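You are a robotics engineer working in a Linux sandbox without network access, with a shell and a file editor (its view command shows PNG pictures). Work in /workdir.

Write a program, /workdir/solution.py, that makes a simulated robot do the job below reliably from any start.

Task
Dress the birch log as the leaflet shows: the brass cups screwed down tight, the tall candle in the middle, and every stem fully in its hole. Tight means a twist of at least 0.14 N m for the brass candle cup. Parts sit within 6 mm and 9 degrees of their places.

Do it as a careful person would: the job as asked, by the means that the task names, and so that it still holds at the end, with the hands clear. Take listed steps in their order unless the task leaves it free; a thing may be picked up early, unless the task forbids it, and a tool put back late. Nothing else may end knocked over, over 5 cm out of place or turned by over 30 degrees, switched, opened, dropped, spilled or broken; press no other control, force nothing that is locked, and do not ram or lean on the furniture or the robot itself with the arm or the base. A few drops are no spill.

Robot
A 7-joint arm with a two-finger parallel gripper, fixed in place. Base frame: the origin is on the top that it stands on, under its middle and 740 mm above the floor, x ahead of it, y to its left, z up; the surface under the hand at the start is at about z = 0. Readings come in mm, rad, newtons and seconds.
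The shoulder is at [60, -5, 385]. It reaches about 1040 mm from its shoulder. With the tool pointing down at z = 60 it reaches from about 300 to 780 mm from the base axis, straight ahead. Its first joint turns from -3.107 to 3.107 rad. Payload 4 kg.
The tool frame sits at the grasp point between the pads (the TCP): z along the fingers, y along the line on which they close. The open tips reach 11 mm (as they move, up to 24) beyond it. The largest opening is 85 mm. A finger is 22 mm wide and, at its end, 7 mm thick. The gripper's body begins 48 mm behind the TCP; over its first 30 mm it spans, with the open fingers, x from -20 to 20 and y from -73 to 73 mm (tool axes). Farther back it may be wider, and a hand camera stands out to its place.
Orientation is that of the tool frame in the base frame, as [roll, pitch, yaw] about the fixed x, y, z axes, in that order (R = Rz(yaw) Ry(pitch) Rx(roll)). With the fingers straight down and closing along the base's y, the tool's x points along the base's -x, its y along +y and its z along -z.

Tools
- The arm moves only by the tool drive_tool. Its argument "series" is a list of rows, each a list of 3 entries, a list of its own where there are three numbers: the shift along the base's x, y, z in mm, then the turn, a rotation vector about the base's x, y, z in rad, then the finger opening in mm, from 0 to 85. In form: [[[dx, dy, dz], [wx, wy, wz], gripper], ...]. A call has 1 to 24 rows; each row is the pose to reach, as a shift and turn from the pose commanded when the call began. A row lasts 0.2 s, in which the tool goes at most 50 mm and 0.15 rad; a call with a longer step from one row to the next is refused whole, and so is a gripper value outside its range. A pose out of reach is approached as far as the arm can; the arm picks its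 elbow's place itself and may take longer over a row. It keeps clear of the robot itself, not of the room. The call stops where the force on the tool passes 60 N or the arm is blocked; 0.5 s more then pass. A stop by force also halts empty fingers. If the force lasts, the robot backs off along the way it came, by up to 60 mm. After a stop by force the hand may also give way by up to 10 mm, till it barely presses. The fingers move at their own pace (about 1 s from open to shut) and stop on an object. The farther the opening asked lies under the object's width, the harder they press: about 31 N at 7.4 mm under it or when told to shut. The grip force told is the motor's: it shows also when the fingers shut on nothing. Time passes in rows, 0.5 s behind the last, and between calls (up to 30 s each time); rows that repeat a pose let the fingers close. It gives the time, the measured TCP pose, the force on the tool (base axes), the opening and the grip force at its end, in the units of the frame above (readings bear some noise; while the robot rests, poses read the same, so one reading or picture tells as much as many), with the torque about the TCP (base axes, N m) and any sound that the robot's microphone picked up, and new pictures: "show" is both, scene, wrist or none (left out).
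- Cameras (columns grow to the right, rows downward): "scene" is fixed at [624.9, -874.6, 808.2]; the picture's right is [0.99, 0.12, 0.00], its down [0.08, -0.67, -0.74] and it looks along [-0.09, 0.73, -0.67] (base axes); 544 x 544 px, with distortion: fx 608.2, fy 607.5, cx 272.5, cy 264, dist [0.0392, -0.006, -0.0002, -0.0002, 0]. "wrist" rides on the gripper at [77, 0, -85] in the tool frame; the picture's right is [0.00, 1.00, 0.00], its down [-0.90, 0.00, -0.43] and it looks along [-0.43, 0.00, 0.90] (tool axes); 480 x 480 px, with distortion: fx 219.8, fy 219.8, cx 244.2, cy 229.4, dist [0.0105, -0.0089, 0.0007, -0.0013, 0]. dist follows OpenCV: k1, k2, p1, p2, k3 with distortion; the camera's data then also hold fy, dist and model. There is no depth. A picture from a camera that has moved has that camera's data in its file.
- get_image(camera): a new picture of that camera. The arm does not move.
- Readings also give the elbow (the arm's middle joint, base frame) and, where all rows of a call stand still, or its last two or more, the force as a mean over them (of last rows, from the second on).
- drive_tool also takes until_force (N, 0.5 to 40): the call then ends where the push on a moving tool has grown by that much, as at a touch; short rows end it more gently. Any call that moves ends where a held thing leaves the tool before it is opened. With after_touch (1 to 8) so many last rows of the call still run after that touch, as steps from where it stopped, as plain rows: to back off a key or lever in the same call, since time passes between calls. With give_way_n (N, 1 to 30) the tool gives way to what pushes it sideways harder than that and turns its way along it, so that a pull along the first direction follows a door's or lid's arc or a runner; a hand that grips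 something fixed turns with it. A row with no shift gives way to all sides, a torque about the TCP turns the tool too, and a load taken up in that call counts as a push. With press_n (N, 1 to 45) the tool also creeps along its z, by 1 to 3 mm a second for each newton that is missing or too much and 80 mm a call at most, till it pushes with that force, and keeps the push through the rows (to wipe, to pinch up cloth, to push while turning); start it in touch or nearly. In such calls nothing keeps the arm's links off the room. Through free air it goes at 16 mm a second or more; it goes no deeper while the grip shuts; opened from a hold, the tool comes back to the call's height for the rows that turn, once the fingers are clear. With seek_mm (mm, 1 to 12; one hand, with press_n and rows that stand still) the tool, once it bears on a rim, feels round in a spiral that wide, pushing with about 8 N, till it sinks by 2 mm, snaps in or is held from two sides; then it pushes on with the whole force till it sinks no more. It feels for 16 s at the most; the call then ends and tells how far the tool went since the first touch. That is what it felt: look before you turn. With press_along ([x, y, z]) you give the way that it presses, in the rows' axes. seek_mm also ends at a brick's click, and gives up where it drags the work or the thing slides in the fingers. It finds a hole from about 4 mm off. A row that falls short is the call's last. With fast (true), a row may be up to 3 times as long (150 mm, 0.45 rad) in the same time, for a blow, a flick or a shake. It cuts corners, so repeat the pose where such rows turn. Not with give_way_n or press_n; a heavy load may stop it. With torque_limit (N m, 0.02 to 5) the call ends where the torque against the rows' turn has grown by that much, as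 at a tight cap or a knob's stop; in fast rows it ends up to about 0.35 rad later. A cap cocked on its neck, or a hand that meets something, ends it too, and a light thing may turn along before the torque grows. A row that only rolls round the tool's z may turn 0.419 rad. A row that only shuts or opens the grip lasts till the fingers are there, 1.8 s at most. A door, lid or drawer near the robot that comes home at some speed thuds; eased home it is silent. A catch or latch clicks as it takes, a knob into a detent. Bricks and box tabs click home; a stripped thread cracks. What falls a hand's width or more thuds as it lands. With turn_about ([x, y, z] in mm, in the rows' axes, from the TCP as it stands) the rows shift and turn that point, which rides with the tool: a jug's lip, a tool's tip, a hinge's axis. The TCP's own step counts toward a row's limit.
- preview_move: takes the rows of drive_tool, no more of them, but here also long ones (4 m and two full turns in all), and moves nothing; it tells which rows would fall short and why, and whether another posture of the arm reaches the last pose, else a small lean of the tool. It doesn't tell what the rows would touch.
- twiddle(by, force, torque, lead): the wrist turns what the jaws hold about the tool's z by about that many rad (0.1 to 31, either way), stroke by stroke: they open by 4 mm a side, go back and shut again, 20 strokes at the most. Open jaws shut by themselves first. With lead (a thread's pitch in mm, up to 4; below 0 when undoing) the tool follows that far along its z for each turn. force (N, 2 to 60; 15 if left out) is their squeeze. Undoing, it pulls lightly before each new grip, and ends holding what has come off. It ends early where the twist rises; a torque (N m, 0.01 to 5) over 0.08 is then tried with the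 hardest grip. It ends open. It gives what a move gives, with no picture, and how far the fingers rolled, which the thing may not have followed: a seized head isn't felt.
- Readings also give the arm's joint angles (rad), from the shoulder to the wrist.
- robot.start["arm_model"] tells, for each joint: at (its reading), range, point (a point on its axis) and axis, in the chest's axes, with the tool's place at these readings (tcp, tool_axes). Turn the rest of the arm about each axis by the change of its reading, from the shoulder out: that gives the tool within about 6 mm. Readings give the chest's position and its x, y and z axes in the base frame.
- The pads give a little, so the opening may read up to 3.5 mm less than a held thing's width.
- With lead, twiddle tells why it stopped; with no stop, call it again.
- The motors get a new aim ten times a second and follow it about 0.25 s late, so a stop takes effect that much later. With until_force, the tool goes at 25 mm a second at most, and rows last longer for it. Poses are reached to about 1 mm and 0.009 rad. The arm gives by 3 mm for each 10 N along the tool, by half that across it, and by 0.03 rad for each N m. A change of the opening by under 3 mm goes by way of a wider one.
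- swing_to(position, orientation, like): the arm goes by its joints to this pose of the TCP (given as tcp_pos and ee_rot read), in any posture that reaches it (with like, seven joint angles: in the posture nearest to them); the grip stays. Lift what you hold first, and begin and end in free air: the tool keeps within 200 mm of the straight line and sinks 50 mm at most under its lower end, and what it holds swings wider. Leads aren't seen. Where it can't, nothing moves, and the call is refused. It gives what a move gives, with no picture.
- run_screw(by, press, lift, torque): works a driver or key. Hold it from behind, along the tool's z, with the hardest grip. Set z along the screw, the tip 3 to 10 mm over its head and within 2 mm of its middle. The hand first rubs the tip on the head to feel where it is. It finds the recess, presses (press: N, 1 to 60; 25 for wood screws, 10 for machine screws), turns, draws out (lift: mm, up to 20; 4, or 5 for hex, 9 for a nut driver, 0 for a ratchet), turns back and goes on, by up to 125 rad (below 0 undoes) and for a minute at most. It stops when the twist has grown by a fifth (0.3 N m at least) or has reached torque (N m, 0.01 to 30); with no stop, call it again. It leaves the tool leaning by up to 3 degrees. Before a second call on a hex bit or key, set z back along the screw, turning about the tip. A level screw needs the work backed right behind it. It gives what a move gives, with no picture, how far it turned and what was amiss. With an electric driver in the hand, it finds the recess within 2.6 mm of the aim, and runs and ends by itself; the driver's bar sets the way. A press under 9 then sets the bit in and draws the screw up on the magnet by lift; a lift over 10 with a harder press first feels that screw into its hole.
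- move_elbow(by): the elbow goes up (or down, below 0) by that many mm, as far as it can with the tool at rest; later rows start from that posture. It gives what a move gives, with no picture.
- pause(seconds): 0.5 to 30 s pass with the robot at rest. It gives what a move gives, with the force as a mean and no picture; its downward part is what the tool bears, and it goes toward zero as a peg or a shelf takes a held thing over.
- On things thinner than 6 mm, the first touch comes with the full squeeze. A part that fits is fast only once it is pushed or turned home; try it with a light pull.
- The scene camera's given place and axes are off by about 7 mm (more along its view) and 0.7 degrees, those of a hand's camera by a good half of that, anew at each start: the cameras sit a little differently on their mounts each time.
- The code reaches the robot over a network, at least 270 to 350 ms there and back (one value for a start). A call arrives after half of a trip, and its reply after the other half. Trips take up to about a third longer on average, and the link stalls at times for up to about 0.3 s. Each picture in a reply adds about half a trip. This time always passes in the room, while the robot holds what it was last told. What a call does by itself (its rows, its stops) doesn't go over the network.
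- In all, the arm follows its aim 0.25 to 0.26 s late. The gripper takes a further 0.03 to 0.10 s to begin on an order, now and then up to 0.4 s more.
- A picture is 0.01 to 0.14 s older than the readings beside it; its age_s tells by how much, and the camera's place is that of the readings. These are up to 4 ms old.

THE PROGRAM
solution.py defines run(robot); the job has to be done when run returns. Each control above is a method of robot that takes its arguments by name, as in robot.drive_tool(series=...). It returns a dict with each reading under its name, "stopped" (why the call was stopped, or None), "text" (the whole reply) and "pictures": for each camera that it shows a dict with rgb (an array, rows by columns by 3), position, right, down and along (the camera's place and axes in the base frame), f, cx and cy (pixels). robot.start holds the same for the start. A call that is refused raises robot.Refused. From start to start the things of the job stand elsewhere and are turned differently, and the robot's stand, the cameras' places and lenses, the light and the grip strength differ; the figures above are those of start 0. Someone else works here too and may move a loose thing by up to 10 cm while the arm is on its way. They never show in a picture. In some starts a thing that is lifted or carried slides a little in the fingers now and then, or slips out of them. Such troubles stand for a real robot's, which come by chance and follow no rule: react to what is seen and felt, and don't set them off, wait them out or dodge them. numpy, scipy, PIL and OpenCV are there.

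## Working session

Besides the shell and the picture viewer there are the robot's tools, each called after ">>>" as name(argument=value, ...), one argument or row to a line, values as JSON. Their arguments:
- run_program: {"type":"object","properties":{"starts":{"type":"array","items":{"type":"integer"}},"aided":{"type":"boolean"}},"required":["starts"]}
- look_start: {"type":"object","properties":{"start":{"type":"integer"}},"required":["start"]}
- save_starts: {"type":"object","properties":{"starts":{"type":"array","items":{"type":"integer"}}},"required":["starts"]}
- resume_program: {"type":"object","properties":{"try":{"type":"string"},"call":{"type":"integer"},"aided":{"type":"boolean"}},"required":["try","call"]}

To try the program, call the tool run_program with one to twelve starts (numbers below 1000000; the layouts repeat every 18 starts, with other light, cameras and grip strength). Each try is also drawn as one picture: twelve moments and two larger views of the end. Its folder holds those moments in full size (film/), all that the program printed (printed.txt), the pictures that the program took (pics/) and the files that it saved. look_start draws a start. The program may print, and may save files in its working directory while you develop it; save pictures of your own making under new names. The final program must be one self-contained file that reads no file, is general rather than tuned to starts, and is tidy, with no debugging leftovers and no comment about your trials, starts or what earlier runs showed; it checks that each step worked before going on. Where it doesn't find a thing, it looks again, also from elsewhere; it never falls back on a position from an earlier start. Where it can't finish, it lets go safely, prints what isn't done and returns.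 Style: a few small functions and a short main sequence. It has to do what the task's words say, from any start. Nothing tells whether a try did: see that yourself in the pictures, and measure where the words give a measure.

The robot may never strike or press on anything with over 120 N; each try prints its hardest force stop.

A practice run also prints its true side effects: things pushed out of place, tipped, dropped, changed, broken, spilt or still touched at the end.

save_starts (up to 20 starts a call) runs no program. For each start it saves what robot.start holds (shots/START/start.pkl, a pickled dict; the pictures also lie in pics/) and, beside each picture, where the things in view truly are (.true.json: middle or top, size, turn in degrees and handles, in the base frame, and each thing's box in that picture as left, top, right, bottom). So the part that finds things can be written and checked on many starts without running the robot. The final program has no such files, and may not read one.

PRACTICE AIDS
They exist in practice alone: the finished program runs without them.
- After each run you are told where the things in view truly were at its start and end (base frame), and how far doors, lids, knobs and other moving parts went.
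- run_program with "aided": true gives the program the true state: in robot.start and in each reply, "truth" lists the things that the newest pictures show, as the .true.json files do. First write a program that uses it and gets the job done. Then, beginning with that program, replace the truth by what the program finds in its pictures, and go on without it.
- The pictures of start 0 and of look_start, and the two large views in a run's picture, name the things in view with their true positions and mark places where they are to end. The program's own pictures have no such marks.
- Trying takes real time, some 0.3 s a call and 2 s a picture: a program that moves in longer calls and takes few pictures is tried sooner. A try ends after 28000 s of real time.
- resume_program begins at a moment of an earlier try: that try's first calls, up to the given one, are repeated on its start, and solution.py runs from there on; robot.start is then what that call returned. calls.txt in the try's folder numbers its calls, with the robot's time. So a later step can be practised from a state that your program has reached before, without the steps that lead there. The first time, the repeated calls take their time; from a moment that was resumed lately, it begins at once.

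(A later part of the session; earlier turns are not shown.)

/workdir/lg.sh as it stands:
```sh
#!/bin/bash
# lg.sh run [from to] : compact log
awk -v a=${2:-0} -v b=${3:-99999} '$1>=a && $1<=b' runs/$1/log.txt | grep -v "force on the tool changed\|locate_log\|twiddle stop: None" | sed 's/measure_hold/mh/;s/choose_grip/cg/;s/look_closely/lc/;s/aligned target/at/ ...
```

>>> run_program(
  starts=[5,10,14,7],
  aided=true,
)

```text
start 5: the program ran to its end; ended at 1602 s after 690 calls; force stops 0; side effects: log cone is still touched; picture: runs/018_start5/film.png
truly, at the start (base frame, mm): birch log middle [371.0, 58.0, 43.0], turned -48.0 degrees; short candle middle [219.0, 295.0, 53.0], turned -34.0 degrees; tall candle middle [173.0, 326.0, 73.0], turned -34.0 degrees; short candle middle [265.0, 265.0, 53.0], turned -34.0 degrees; pine cone middle [698.0, -352.0, 22.0], turned -145.0 degrees; berry sprig middle [227.0, -102.0, 14.0], turned -148.0 degrees; pine cone middle [621.0, -10.0, 22.0], turned 116.0 degrees; white rose middle [551.0, -127.0, 51.0], turned -45.0 degrees; pine sprig middle [604.0, -181.0, 70.0], turned -45.0 degrees; berry sprig middle [856.0, -93.0, 13.0], turned -152.0 degrees; pine sprig middle [515.0, 80.0, 24.0], turned -140.0 degrees; pine sprig middle [673.0, -61.0, 30.0], turned 166.0 degrees; pine sprig middle [400.0, -300.0, 24.0], turned -169.0 degrees; brass candle cup middle [359.0, 411.0, 17.0], turned -94.0 degrees; brass candle cup middle [126.0, 378.0, 17.0], turned 80.0 degrees; brass candle cup middle [227.0, 434.0, 17.0], turned 63.0 degrees
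truly, at the end (base frame, mm): birch log middle [371.0, 57.0, 43.0], turned -48.0 degrees; short candle middle [219.0, 295.0, 53.0], turned -34.0 degrees; tall candle middle [173.0, 326.0, 73.0], turned -34.0 degrees; short candle middle [265.0, 265.0, 53.0], turned -34.0 degrees; pine cone middle [698.0, -352.0, 22.0], turned -145.0 degrees; berry sprig middle [227.0, -102.0, 14.0], turned -148.0 degrees; pine cone middle [244.0, -34.0, 191.0], turned -160.0 degrees; white rose middle [338.0, 27.0, 80.0], turned 61.0 degrees; pine sprig middle [261.0, 179.0, 101.0], turned 28.0 degrees; berry sprig middle [856.0, -93.0, 13.0], turned -152.0 degrees; pine sprig middle [481.0, -64.0, 101.0], turned 32.0 degrees; pine sprig middle [445.0, 57.0, 97.0], turned 149.0 degrees; pine sprig middle [378.0, 131.0, 97.0], turned 170.0 degrees; brass candle cup middle [430.0, -8.0, 93.0], turned 114.0 degrees; brass candle cup middle [312.0, 123.0, 93.0], turned 72.0 degrees; brass candle cup middle [371.0, 57.0, 93.0], turned 14.0 degrees
1121 the rose does not go into its hole
1594 the cone does not go into its hole
1598 there is no room to put the cone down
1599 there is no room to put the cone down
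om to put the {spot.kind} down')
<run_path>.Failed: there is no room to put the cone down

start 10: the program ran to its end; ended at 2001 s after 842 calls; force stops 0; side effects: log cup on the floor; log cone is still touched; picture: runs/018_start10/film.png
truly, at the start (base frame, mm): birch log middle [442.0, -11.0, 43.0], turned -45.0 degrees; short candle middle [247.0, 171.0, 53.0], turned -60.0 degrees; tall candle middle [220.0, 218.0, 73.0], turned -60.0 degrees; short candle middle [274.0, 123.0, 53.0], turned -60.0 degrees; pine cone middle [410.0, -264.0, 22.0], turned 59.0 degrees; berry sprig middle [247.0, -98.0, 13.0], turned 98.0 degrees; pine cone middle [490.0, -353.0, 22.0], turned 110.0 degrees; white rose middle [586.0, -162.0, 51.0], turned -45.0 degrees; pine sprig middle [713.0, -46.0, 24.0], turned -58.0 degrees; berry sprig middle [768.0, -367.0, 13.0], turned -20.0 degrees; pine sprig middle [626.0, -26.0, 23.0], turned -179.0 degrees; pine sprig middle [751.0, -155.0, 30.0], turned 89.0 degrees; pine sprig middle [549.0, -466.0, 24.0], turned -171.0 degrees; brass candle cup middle [317.0, -165.0, 17.0], turned 35.0 degrees; brass candle cup middle [197.0, 349.0, 17.0], turned -118.0 degrees; brass candle cup middle [317.0, 270.0, 17.0], turned -34.0 degrees
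truly, at the end (base frame, mm): birch log middle [442.0, -5.0, 43.0], turned -43.0 degrees; short candle middle [247.0, 171.0, 53.0], turned -60.0 degrees; tall candle middle [220.0, 218.0, 73.0], turned -60.0 degrees; short candle middle [274.0, 123.0, 53.0], turned -60.0 degrees; pine cone middle [326.0, -75.0, 166.0], turned 96.0 degrees; berry sprig middle [247.0, -98.0, 13.0], turned 98.0 degrees; pine cone middle [491.0, -352.0, 22.0], turned 111.0 degrees; white rose middle [411.0, -38.0, 79.0], turned 100.0 degrees; pine sprig middle [562.0, -118.0, 101.0], turned 42.0 degrees; berry sprig middle [768.0, -367.0, 13.0], turned -20.0 degrees; pine sprig middle [443.0, 68.0, 97.0], turned 156.0 degrees; pine sprig middle [516.0, 0.0, 97.0], turned 148.0 degrees; pine sprig middle [323.0, 108.0, 101.0], turned -119.0 degrees; brass candle cup middle [378.0, 55.0, 93.0], turned -11.0 degrees; brass candle cup middle [459.0, -21.0, 93.0], turned -22.0 degrees; candle block middle [247.0, 171.0, 14.0], turned -60.0 degrees
386 the cup does not get tight
544 the cup does not get tight
724 something is in the way
905 there is no good way to grip the cup
950 there is no good way to grip the cup
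1016 there is no good way to grip the cup
1417 the log is not where it was
1655 there is no good way to grip the cone
1996 something is in the way
1998 there is no room to put the cone down
om to put the {spot.kind} down')
<run_path>.Failed: there is no room to put the cone down

start 14: the program ran to its end; ended at 1460 s after 603 calls; force stops 0; side effects: log cone is still touched; picture: runs/018_start14/film.png
truly, at the start (base frame, mm): birch log middle [436.0, 49.0, 43.0], turned -45.0 degrees; short candle middle [222.0, 256.0, 53.0], turned -45.0 degrees; tall candle middle [183.0, 295.0, 73.0], turned -45.0 degrees; short candle middle [261.0, 218.0, 53.0], turned -45.0 degrees; pine cone middle [469.0, -412.0, 22.0], turned -50.0 degrees; berry sprig middle [760.0, -27.0, 14.0], turned -61.0 degrees; pine cone middle [405.0, -100.0, 22.0], turned 112.0 degrees; white rose middle [372.0, -259.0, 15.0], turned -67.0 degrees; pine sprig middle [500.0, -141.0, 27.0], turned 40.0 degrees; berry sprig middle [427.0, -311.0, 13.0], turned 91.0 degrees; pine sprig middle [823.0, -190.0, 24.0], turned -57.0 degrees; pine sprig middle [489.0, -480.0, 24.0], turned -44.0 degrees; pine sprig middle [766.0, -387.0, 24.0], turned 149.0 degrees; brass candle cup middle [298.0, -169.0, 17.0], turned 126.0 degrees; brass candle cup middle [295.0, 2.0, 17.0], turned 159.0 degrees; sprig holder middle [605.0, -251.0, 16.0], turned -45.0 degrees
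truly, at the end (base frame, mm): birch log middle [436.0, 49.0, 43.0], turned -45.0 degrees; short candle middle [222.0, 256.0, 53.0], turned -45.0 degrees; tall candle middle [183.0, 295.0, 73.0], turned -45.0 degrees; short candle middle [261.0, 218.0, 53.0], turned -45.0 degrees; pine cone middle [305.0, -38.0, 188.0], turned -153.0 degrees; berry sprig middle [760.0, -27.0, 14.0], turned -61.0 degrees; pine cone middle [405.0, -100.0, 22.0], turned 112.0 degrees; white rose middle [404.0, 17.0, 79.0], turned -169.0 degrees; pine sprig middle [510.0, 52.0, 97.0], turned -84.0 degrees; berry sprig middle [427.0, -311.0, 13.0], turned 91.0 degrees; pine sprig middle [552.0, -67.0, 101.0], turned 46.0 degrees; pine sprig middle [320.0, 165.0, 101.0], turned -127.0 degrees; pine sprig middle [439.0, 123.0, 97.0], turned 179.0 degrees; brass candle cup middle [374.0, 111.0, 93.0], turned -96.0 degrees; brass candle cup middle [498.0, -13.0, 93.0], turned -116.0 degrees; brass candle cup middle [436.0, 49.0, 93.0], turned -118.0 degrees
1452 the cone does not go into its hole
1455 there is no room to put the cone down
1457 there is no room to put the cone down
om to put the {spot.kind} down')
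<run_path>.Failed: there is no room to put the cone down

start 7: the program ran to its end; ended at 2874 s after 1380 calls; force stops 0; side effects: log rose on the floor; picture: runs/018_start7/film.png
truly, at the start (base frame, mm): birch log middle [320.0, 224.0, 43.0], turned -6.0 degrees; short candle middle [-5.0, 297.0, 53.0], turned 28.0 degrees; tall candle middle [-54.0, 272.0, 73.0], turned 28.0 degrees; short candle middle [43.0, 323.0, 53.0], turned 28.0 degrees; pine cone middle [841.0, 428.0, 22.0], turned 60.0 degrees; berry sprig middle [836.0, 81.0, 14.0], turned -113.0 degrees; pine cone middle [662.0, 89.0, 22.0], turned 8.0 degrees; white rose middle [744.0, -43.0, 15.0], turned -6.0 degrees; pine sprig middle [527.0, 392.0, 23.0], turned -85.0 degrees; berry sprig middle [683.0, 442.0, 13.0], turned 56.0 degrees; pine sprig middle [500.0, -36.0, 24.0], turned 142.0 degrees; pine sprig middle [577.0, 171.0, 70.0], turned 146.0 degrees; pine sprig middle [449.0, 329.0, 24.0], turned 71.0 degrees; brass candle cup middle [391.0, 96.0, 17.0], turned 9.0 degrees; brass candle cup middle [8.0, 491.0, 17.0], turned 0.0 degrees; brass candle cup middle [316.0, 373.0, 17.0], turned 160.0 degrees
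truly, at the end (base frame, mm): birch log middle [320.0, 224.0, 43.0], turned -6.0 degrees; tall candle middle [320.0, 223.0, 155.0], turned -71.0 degrees; short candle middle [407.0, 214.0, 135.0], turned -30.0 degrees; pine cone middle [370.0, 171.0, 81.0], turned -36.0 degrees; berry sprig middle [205.0, 191.0, 80.0], turned -95.0 degrees; pine cone middle [259.0, 183.0, 81.0], turned -53.0 degrees; pine sprig middle [375.0, 272.0, 97.0], turned -71.0 degrees; berry sprig middle [424.0, 166.0, 80.0], turned -60.0 degrees; pine sprig middle [483.0, 205.0, 101.0], turned 81.0 degrees; pine sprig middle [156.0, 242.0, 101.0], turned -137.0 degrees; pine sprig middle [276.0, 283.0, 97.0], turned -66.0 degrees; brass candle cup middle [407.0, 214.0, 93.0], turned 89.0 degrees; brass candle cup middle [232.0, 234.0, 93.0], turned 141.0 degrees; brass candle cup middle [320.0, 224.0, 93.0], turned 143.0 degrees; sprig holder middle [655.0, 250.0, 16.0], turned 0.0 degrees; candle log leaflet middle [325.0, 524.0, 133.0], turned 0.0 degrees
939 the rose is not where it was
1028 the rose is not where it was
1117 the rose is not where it was
1739 the berry does not go into its hole
1931 the berry does not go into its hole
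2386 the short candle does not go into its ho
2575 the short candle does not go into its ho
2753 the short candle does not go into its ho
```

```bash
cd /workdir
./lg.sh 018_start14 | grep -v "twiddle\| lc \|elbow" | awk '$1>330' | cut -c1-110 | head -120; grep -c elbow runs/018_start14/log.txt
```

```text
 339 p36 cg cup [298.5,-169.0,25.0] -2.0 [0.0,0.0,18.8] ang15 sk-0 gap53.0 lean15 MOVE
 353 p39 at e[0.7,-0.3,-0.0] tilt0+0 yaw+0
 362 p39 clasp True asked 23.5 gap 29.8 F 22.4
 366 p39 take [0.7,0.0,18.9] ang15 sk0
 388 p39 set_down [139.5,479.8,25.3]
 388 p39 cg cup [139.5,479.8,25.3] 6.5 [0.0,0.0,14.8] ang0 sk-0 gap53.0 lean0 
 400 p42 cg cup [139.2,479.2,25.0] 6.5 [0.0,0.0,14.8] ang0 sk-0 gap53.0 lean0 
 412 p45 at e[0.2,0.4,0.0] tilt0+0 yaw+0
 422 p45 clasp True asked 23.5 gap 29.9 F 22.7
 426 p45 take [-0.1,0.0,15.3] ang0 sk0
 430 p46 mh 0.98 [0.6,0.6,15.6] ang0 sk-1 e[0.2,0.8,-0.5] tilt0+1 yaw+0
 434 p47 mh 0.99 [-0.3,-0.4,15.3] ang0 sk0 e[0.5,-0.1,0.4] tilt1-0 yaw+0
 434 p47 bring_to score 6.1 gap 41 lean 1 yz -0.01
 440 p47 advance depth 2.0
 562 p50 seated cup seat1 fit out 0.1 like 0.92 TRUE up/side/out [0.1,0.5,0.0] tilt 0 ======
 562 p50 cg cup [144.1,137.8,25.0] -2.0 [0.0,0.0,18.8] ang45 sk-0 gap53.0 lean45 MOVE
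 581 p53 cg cup [144.4,136.2,25.0] -2.0 [0.0,0.0,18.8] ang45 sk-0 gap53.0 lean45 MOVE
 591 p55 at e[1.6,-1.0,-0.0] tilt0+0 yaw+0
 600 p55 clasp True asked 23.5 gap 29.5 F 21.3
 605 p55 take [-0.3,0.0,18.9] ang45 sk0
 622 p55 set_down [140.3,480.2,24.9]
 622 p55 cg cup [140.3,480.2,24.9] 6.5 [0.0,0.0,14.8] ang0 sk-0 gap53.0 lean0 
 636 p58 cg cup [140.1,481.2,25.0] 6.5 [0.0,0.0,14.8] ang0 sk-0 gap53.0 lean0 
 650 p61 at e[0.7,0.4,0.0] tilt0+0 yaw+0
 662 p61 clasp True asked 23.5 gap 29.5 F 22.8
 666 p61 take [0.7,0.0,14.9] ang-0 sk0
 672 p62 mh 0.97 [0.8,0.5,14.9] ang-0 sk-0 e[0.9,1.1,0.9] tilt0+0 yaw+0
 675 p63 mh 0.96 [0.9,0.5,15.0] ang-0 sk-0 e[0.4,0.5,0.5] tilt1-1 yaw+0
 675 p63 bring_to score 6.6 gap 41 lean 0 yz -0.00
 684 p63 advance depth 6.1
 789 p66 seated cup seat2 fit out 0.1 like 0.93 TRUE up/side/out [-0.7,0.5,0.0] tilt 0 ======
 789 p66 cg pine [478.0,-492.0,23.5] 6.3 [0.0,0.0,10.4] ang50 sk-0 gap72.0 lean32 
 806 p68 cg pine [475.9,-493.4,23.6] 5.9 [0.0,0.0,10.4] ang60 sk-0 gap72.0 lean28 
 818 p71 at e[-0.3,0.7,-0.6] tilt89+0 yaw-1
 829 p71 clasp True asked 42.5 gap 47.3 F 12.4
 833 p71 take [0.3,0.0,11.5] ang60 sk0
 841 p72 mh 0.74 [1.7,-0.5,12.2] ang61 sk-1 e[1.3,-0.7,0.1] tilt40+1 yaw-9
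 844 p73 mh 0.72 [1.7,-0.1,11.7] ang61 sk-0 e[1.2,-0.2,1.0] tilt39+1 yaw-9
 844 p73 bring_to score 6.2 gap 60 lean 22 yz 0.11
 851 p73 advance depth 8.9
 859 p73 press_home 18.8 of 24.1
 869 p76 seated pine seat3 fit out 0.5 like 0.84 TRUE up/side/out [-1.2,0.2,1.2] tilt 41 ======
 869 p76 cg pine [807.0,-199.0,23.6] 5.8 [0.0,0.0,10.4] ang60 sk-0 gap72.0 lean28 
 886 p79 cg pine [807.7,-199.9,23.6] 6.0 [0.0,0.0,10.4] ang60 sk-0 gap72.0 lean27 
 898 p82 at e[-0.3,0.1,-0.6] tilt89+0 yaw-0
 908 p82 clasp True asked 42.5 gap 47.1 F 12.3
 912 p82 take [-0.6,-0.0,10.5] ang60 sk-0
 916 p83 mh 0.90 [0.8,-1.6,10.9] ang60 sk-1 e[0.6,-0.5,0.4] tilt40+1 yaw-1
 920 p84 mh 0.86 [0.7,-0.6,10.8] ang60 sk-1 e[0.8,-0.6,0.9] tilt39+1 yaw-1
 920 p84 bring_to score 5.7 gap 60 lean 20 yz -0.01
 928 p84 advance depth 9.4
 935 p84 press_home 19.1 of 23.6
 945 p87 seated pine seat4 fit out -2.1 like 0.80 TRUE up/side/out [0.1,0.3,0.1] tilt 41 ======
 945 p87 cg pine [776.3,-369.5,23.6] -1.6 [0.0,0.0,14.4] ang70 sk-0 gap72.0 lean28 
 964 p89 cg pine [775.9,-370.0,23.6] -0.8 [0.0,0.0,14.4] ang70 sk-0 gap72.0 lean26 
 977 p91 at e[0.5,0.7,-0.8] tilt89+1 yaw-1
 989 p91 clasp True asked 42.5 gap 46.7 F 11.4
 993 p91 take [0.0,0.0,14.5] ang70 sk-0
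 998 p92 mh 0.86 [1.3,-0.7,14.4] ang70 sk-1 e[-0.1,-0.9,-0.1] tilt39+2 yaw-55
1001 p93 mh 0.80 [0.4,-0.5,14.5] ang70 sk0 e[-0.7,-0.4,-0.2] tilt38+1 yaw-56
1001 p93 bring_to score 4.9 gap 60 lean 44 yz 0.41
1009 p93 advance depth 9.2
1016 p93 press_home 16.8 of 23.8
1026 p96 seated pine seat5 fit out 0.4 like 0.77 TRUE up/side/out [-2.5,-0.9,1.4] tilt 43 ======
1026 p96 cg pine [496.7,-122.9,23.7] -2.0 [0.0,0.0,10.4] ang120 sk25 gap85 lean21 MOVE
1044 p99 cg pine [496.2,-124.4,24.3] -2.0 [0.0,0.0,10.4] ang120 sk25 gap85 lean22 MOVE
1062 p102 at e[0.0,-1.4,0.4] tilt96-1 yaw+160
1072 p102 clasp True asked 42.5 gap 53.2 F 36.6
1076 p102 take [-0.8,0.0,10.3] ang120 sk25
1095 p102 set_down [133.9,456.6,25.4]
1095 p102 cg pine [133.9,456.6,25.4] 2.2 [0.0,0.0,10.4] ang70 sk-0 gap72.0 lean21 
1110 p105 cg pine [136.8,454.8,23.6] 2.4 [0.0,0.0,10.4] ang70 sk-0 gap72.0 lean18 
1123 p108 at e[0.1,-0.1,0.2] tilt89-0 yaw-177
1133 p108 clasp True asked 42.5 gap 45.8 F 10.2
1137 p108 take [0.3,0.0,10.8] ang70 sk-0
1146 p109 mh 0.75 [1.5,-0.2,11.1] ang71 sk-0 e[1.0,-0.8,-0.2] tilt40+0 yaw-143
1150 p110 mh 0.68 [1.0,-0.4,11.0] ang71 sk-0 e[0.9,-0.9,0.5] tilt40-1 yaw-143
1150 p110 bring_to score 5.2 gap 60 lean 39 yz 0.32
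1158 p110 advance depth 9.6
1165 p110 press_home 18.2 of 23.4
1175 p113 seated pine seat6 fit out -1.2 like 0.73 TRUE up/side/out [-2.4,-0.5,1.3] tilt 43 ======
1175 p113 cg rose [388.2,-268.3,21.5] 5.1 [0.0,0.0,10.3] ang50 sk-0 gap73.0 lean19 
1193 p116 cg rose [387.3,-268.9,21.6] 5.0 [0.0,0.0,10.3] ang50 sk-0 gap73.0 lean20 
1206 p119 at e[-0.4,0.3,0.2] tilt72-1 yaw+125
1216 p119 clasp True asked 43.5 gap 48.2 F 12.0
1220 p119 take [-0.9,0.0,10.7] ang50 sk0
1236 p120 mh 0.89 [0.6,0.4,10.9] ang51 sk-1 e[1.9,0.2,-0.2] tilt46-1 yaw+122
1240 p121 mh 0.92 [0.5,0.6,11.0] ang50 sk-1 e[2.3,0.6,-0.6] tilt46-1 yaw+122
1240 p121 bring_to score 6.4 gap 61 lean 9 yz -0.12
1247 p121 advance depth 8.2
1254 p121 press_home 19.9 of 24.8
1265 p124 seated rose seat7 fit out 0.4 like 0.88 TRUE up/side/out [-1.2,1.1,0.7] tilt 48 ======
1265 p124 cg cone [460.4,-418.1,19.8] -1.2 [0.0,0.0,15.9] ang40 sk-0 gap61.6 lean67 
1285 p127 cg cone [458.9,-419.2,19.4] 1.2 [0.0,0.0,15.9] ang40 sk-0 gap61.6 lean62 
1298 p130 at e[0.6,-0.6,0.6] tilt108+0 yaw-4
1374 p130 clasp True asked 37.0 gap 37.5 F 2.8
1382 p130 take [0.8,0.0,16.2] ang40 sk0
1387 p131 mh 0.91 [2.0,0.1,16.6] ang40 sk-1 e[1.6,0.3,-0.9] tilt45-1 yaw+109
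1391 p132 mh 0.84 [2.5,0.8,16.7] ang29 sk-0 e[0.0,0.7,0.7] tilt46+1 yaw+125
1391 p132 bring_to score 1.9 gap 50 lean 57 yz -0.72
1396 p132 advance depth 2.7
1398 p133 mh 0.84 [1.0,0.3,17.1] ang22 sk-0 e[-2.0,0.3,2.4] tilt46-1 yaw+119
1404 p133 advance depth 4.1
1406 p134 mh 0.81 [2.8,0.1,14.1] ang12 sk-1 e[-2.4,0.3,0.5] tilt48-3 yaw+121
1412 p134 advance depth 5.1
1414 p135 mh 0.89 [3.3,1.2,12.8] ang19 sk1 e[-0.4,1.5,-0.6] tilt53-5 yaw+99
1422 p135 advance depth 2.2
1424 p136 mh 0.71 [6.1,0.4,8.8] ang9 sk-0 e[0.3,0.4,-4.2] tilt49-5 yaw+123
1433 p136 advance depth 3.0
1435 p137 mh 0.79 [7.1,0.9,9.0] ang9 sk0 e[0.6,1.1,-4.6] tilt55-9 yaw+108
1443 p137 advance depth 3.9
1445 p138 mh 0.76 [7.5,0.5,6.9] ang4 sk0 e[-0.3,0.0,-5.2] tilt56-11 yaw+114
1451 p138 advance depth -10.0
1452 p139 mh 0.70 [6.6,1.0,6.8] ang3 sk0 e[-1.3,0.3,-5.0] tilt56-11 yaw+115
1452 p139 !!! FAILED the cone does not go into its hole
1455 p139 !!! FAILED there is no room to put the cone down
1457 p139 !!! FAILED there is no room to put the cone down
1459 p139 Traceback (most recent call last):
1459 p139 end
1
```

```bash
cd /workdir && ls && wc -l src/*.py && cat lg.sh
```

```text
ba.py
build.py
cm.py
cs.py
cs2.py
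ed.py
ex0.py
ex1.py
geo.py
kin.py
lg.sh
main.py
mont.py
off.py
pics
runs
shots
solution.py
src
start0
t1.py
t10.py
t11.py
t12.py
t13.py
t14.py
t15.py
t16.py
t17.py
t18.py
t2.py
t3.py
t4.py
t5.py
t6.py
t7.py
t8.py
t9.py
tt.py
v
x0.npy
   77 src/dev.py
   24 src/ex2.py
   32 src/ex3.py
   28 src/ex4.py
   36 src/ex5.py
  243 src/p0_shapes.py
  386 src/p1_vision.py
  255 src/p2_planner.py
  423 src/p3_robot.py
 1504 total
#!/bin/bash
# lg.sh run [from to] : compact log
awk -v a=${2:-0} -v b=${3:-99999} '$1>=a && $1<=b' runs/$1/log.txt | grep -v "force on the tool changed\|locate_log\|twiddle stop: None" | sed 's/measure_hold/mh/;s/choose_grip/cg/;s/look_closely/lc/;s/aligned target/at/;s/ mid\[/ [/;s/skew/sk/;s/ F\[.*//;s/ c[0-9]* p/ p/' | cut -c1-130
```

```bash
cd /workdir && cat src/p0_shapes.py
```

```text
"""Dress the birch log as the leaflet shows. Lengths are in mm, in the base frame unless noted."""
from dataclasses import dataclass

import cv2
import numpy as np
from scipy import ndimage
from scipy.optimize import least_squares
from scipy.spatial.transform import Rotation

X, Y, Z = np.eye(3)
RANDOM = np.random.default_rng(0)


class Failed(Exception):
    """A step did not work."""


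# ---------------------------------------------------------------- geometry

def norm(v):
    return np.linalg.norm(v, axis=-1)


def dot(a, b):
    return (a * b).sum(-1, keepdims=True)


def unit(v):
    return v / (norm(v)[..., None] + 1e-9)


def turn(axis, angle):
    """Rotation matrices about one axis, for any array of angles."""
    vectors = np.multiply.outer(angle, axis)
    return Rotation.from_rotvec(vectors.reshape(-1, 3)).as_matrix().reshape(*vectors.shape, 3)


def frame(z, hint):
    """The frame with this z whose x is nearest to the hint."""
    x = unit(hint - z * (z @ hint) + 1e-6 * np.cross(z, [1, 2, 3]))
    return np.array([x, np.cross(z, x), z]).T


def leaning(degrees, towards):
    return np.cos(np.radians(degrees)) * Z + np.sin(np.radians(degrees)) * towards


def placed(pose, points):
    """Points of a thing that stands at pose (x, y, yaw), in the base frame."""
    pose = np.asarray(pose)
    return points @ turn(Z, -pose[..., 2]) + (pose * [1, 1, 0])[..., None, :]


def local(pose, points):
    return (points - pose * [1, 1, 0]) @ turn(Z, pose[2])


# ---------------------------------------------------------------- the things

@dataclass
class Shape:
    """A part that is round about its axis. Stations count from the end that goes in first."""
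    colour: str
    profile: list       # (station, radius) of the body
    stem: str           # colour of the stem, which reaches up to the body
    middle: float       # station where it is gripped
    width: float        # width there
    rest: tuple         # tilt in degrees and height of the tip when it lies on the table
    brittle: bool = False

    @property
    def bulk(self):
        """The profile with the needles, scales and petals that stand out of it."""
        return np.array(self.profile) + [0, 1.8 * bool(self.stem)]


STEM_RADIUS = 2.9
SHAPES = {
    'cup': Shape('brass', [(0, 11), (10.5, 19), (12, 19), (34, 14.3)], '', 25, 29, (102, 21)),
    'tall candle': Shape('red', [(0, 10.3), (118, 10.3), (130, 2.5)], '', 100, 21, (90, 10.3)),
    'short candle': Shape('red', [(0, 10.3), (78, 10.3), (90, 2.5)], '', 63, 21, (90, 10.3)),
    'pine': Shape('green', [(45, 3), (53, 11), (65, 19.3), (79, 21.8), (94, 20.3), (113, 8.5), (118.5, 1)],
                  'brown', 80, 48, (89, 23)),
    'berry': Shape('red', [(48.5, 3.5), (52.5, 11.3), (58, 16), (66, 17.3), (74, 15.4), (80, 11), (84, 3.5)],
                   'brown', 66, 37, (77, 3)),
    'cone': Shape('brown', [(42, 9.5), (48.5, 15), (57, 17), (70, 15.4), (84, 9), (91, 2)],
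                  'brown', 58, 37.6, (108, 36), brittle=True),
    'rose': Shape('white', [(43, 9), (49.5, 15.2), (57.5, 19.5), (71, 22.6), (79, 20.5), (85, 10)],
                  'green', 62, 49, (72, 3)),
}

LOG_TOP, LOG_HALF, FLAT_HALF, LOG_RADIUS, LOG_AXIS = 75.2, 165, 26.5, 48, 35
HOLE_DEPTH, STUD_TOP, CUP_SEAT, SOCKET_DEPTH = 28, 85, 76, 20
HOLDER_HALF, HOLDER_TOP, SOCKET_FLOOR = 101, 32, 8
LEAFLET_HALF, LEAFLET_TOP, LEAFLET_DEEP, LEAFLET_LEAN = 210, 266, 190, 30


@dataclass(eq=False)
class Part:
    kind: str
    tip: np.ndarray
    axis: np.ndarray
    sunk: bool = False  # its tip is hidden in a hole

    @property
    def shape(self):
        return SHAPES[self.kind]

    @property
    def middle(self):
        return self.tip + self.shape.middle * self.axis

    def moved(self, shift, rot=np.eye(3)):
        return Part(self.kind, shift + rot @ self.tip, rot @ self.axis)

    def seen_from(self, position, rot):
        return self.moved(-rot.T @ position, rot.T)

    def distance(self, points):
        """Distance of points from the part's surface, below zero inside it."""
        station = (points - self.tip) @ self.axis
        radius = np.sqrt(np.maximum(np.square(points - self.tip).sum(-1) - station ** 2, 0))
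        normals = np.array([f(np.linspace(0, np.pi, 13)) for f in (np.cos, np.sin)])
        body = (np.stack([station, radius], -1) @ normals - (self.shape.bulk @ normals).max(0)).max(-1)
        beyond = station - station.clip(0, self.shape.middle)
        return np.minimum(body, np.hypot(radius, beyond) - STEM_RADIUS)


def seat(kind, mouth, axis=Z):
    return Part(kind, np.array(mouth, float), axis)


# The leaflet's steps in their order. Each seat is the mouth and axis of a hole, stud or cup, in
# the log's frame: x runs along the log and the five front holes face -y.
SEATS = (
    [seat('cup', (x, 0, STUD_TOP)) for x in (0, -88, 88)]
    + [seat('pine', (142 * side, 0, LOG_TOP), leaning(40, side * X)) for side in (-1, 1)]
    + [seat('pine', (x, 30.7, 71.9), leaning(40, Y)) for x in (-50, 50)]
    + [seat(kind, (x, -33.8, 69.1), leaning(45, -Y)) for kind, x in
       [('rose', 0), ('cone', -56), ('cone', 56), ('berry', -110), ('berry', 110)]]
    + [seat(kind, (x, 0, CUP_SEAT + 34)) for kind, x in
       [('tall candle', 0), ('short candle', -88), ('short candle', 88)]])
HOLES = [s for s in SEATS if s.shape.stem]


def on_log(log, part):
    return part.moved(log * [1, 1, 0], turn(Z, log[2]))


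# ---------------------------------------------------------------- the hand

CAMERA = np.array([77.0, 0, -85])


def finger_reach(gap):
    """How far the fingertips stand beyond the TCP."""
    return np.sqrt(57.5 ** 2 - (gap / 2 - 5.5) ** 2) - 33


def finger_blocks(gap):
    """The fingers and the palm as blocks of eight corners in the tool frame, from the tips back."""
    end, y = finger_reach(gap), gap / 2
    cuts = [(end, y, y + 7.7, 11), (end - 6, y, y + 7.7, 11), (end - 7, y, y + 13.7, 11),
            (end - 37, y, y + 13.7, 11), (end - 45, y, y + 31, 13.5),
            (-48, min(y + 5, 30), max(y + 31, 52), 19), (-49, 0, max(y + 31, 52), 19),
            (-68, 0, max(y + 28, 63), 19), (-98, 0, max(y + 22, 42), 19)]
    return np.array([[(sx * half, side * edge, z) for z, *edges, half in pair for edge in edges for sx in (-1, 1)]
                     for pair in zip(cuts, cuts[1:]) for side in (-1, 1)])


# ---------------------------------------------------------------- the room

def box_distance(points, low, high):
    outside = np.maximum(np.array(low) - points, points - np.array(high))
    return norm(np.maximum(outside, 0)) + np.minimum(outside.max(-1), 0)


def post_distance(points, x, y, radius, top):
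    return np.maximum(norm(points[..., :2] - (x, y)) - radius, points[..., 2] - top)


def log_distance(points):
    """Distance from the log, for points in its own frame."""
    x, y, z = np.moveaxis(points, -1, 0)
    return np.maximum.reduce([np.hypot(y, z - LOG_AXIS) - LOG_RADIUS, z - LOG_TOP, abs(x) - LOG_HALF])


def nearest(parts, points):
    distances = np.full(points.shape[:-1], 150.0)
    for part in parts:
        close = np.square(points - part.middle).sum(-1) < 220 ** 2
        distances[close] = np.minimum(distances[close], part.distance(points[close]))
    return distances


class Room:
    """What stands where. Poses are (x, y, yaw)."""

    def __init__(self):
        self.log = self.holder = self.rack = self.leaflet = self.table = self.table_half = None
        self.loose = []     # parts that lie about
        self.done = {}      # seat -> the part in it, in the log's frame

    def fixed_distance(self, points, floor=0):
        """Distance of points from the table, the robot's stand and the big things."""
        distances = [points[..., 2] - floor, box_distance(points, (-90, -130, 55), (120, 215, 100)),
                     post_distance(points, 0, 0, 105, 100), post_distance(points, 60, 0, 55, 440),
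                     post_distance(points, -58, 168, 45, 2000)]
        if self.leaflet is None:
            return np.minimum.reduce(distances + [points[..., 2] - LEAFLET_TOP, 680 - norm(points[..., :2])])
        x, y, z = np.moveaxis(local(self.leaflet, points), -1, 0)
        face = z * np.sin(np.radians(LEAFLET_LEAN)) - (y + 5) * np.cos(np.radians(LEAFLET_LEAN))
        half = HOLDER_HALF
        distances += [self.table_half[1] - local(self.table, points)[..., 1],
                      np.maximum.reduce([abs(x) - LEAFLET_HALF, face, z - LEAFLET_TOP]),
                      log_distance(local(self.log, points)),
                      box_distance(local(self.holder, points), (-half, -half, 0), (half, half, HOLDER_TOP))]
        if self.rack is not None:
            distances.append(box_distance(local(self.rack, points), (-78, -23, 0), (78, 23, 28)))
        return np.minimum.reduce(distances)

    def table_margin(self, points):
        return (self.table_half - abs(local(self.table, points)[..., :2])).min(-1)

    def over_holder(self, point):
        return abs(local(self.holder, point)[:2]).max() < HOLDER_HALF

    def foot_height(self, part):
        """How high an upright part stands: cups stand on things, stems and candles in their holes."""
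        if part.kind == 'cup':
            return HOLDER_TOP * self.over_holder(part.middle)
        off_rack = self.rack is not None and norm(local(self.rack, part.tip)[:2]) > 105
        return 0 if 'candle' in part.kind and off_rack else SOCKET_FLOOR

    def dressing_distance(self, points, but=None):
        """Distance of points from the parts on the log."""
        return nearest([on_log(self.log, part) for seat, part in self.done.items() if seat is not but], points)

    def distance(self, points, but=None, floor=0):
        """Distance of points from everything, but for one loose part or the part in one seat."""
        parts = [part for part in self.loose if part is not but]
        return np.minimum.reduce([self.fixed_distance(points, floor), self.dressing_distance(points, but),
                                  nearest(parts, points)])
```

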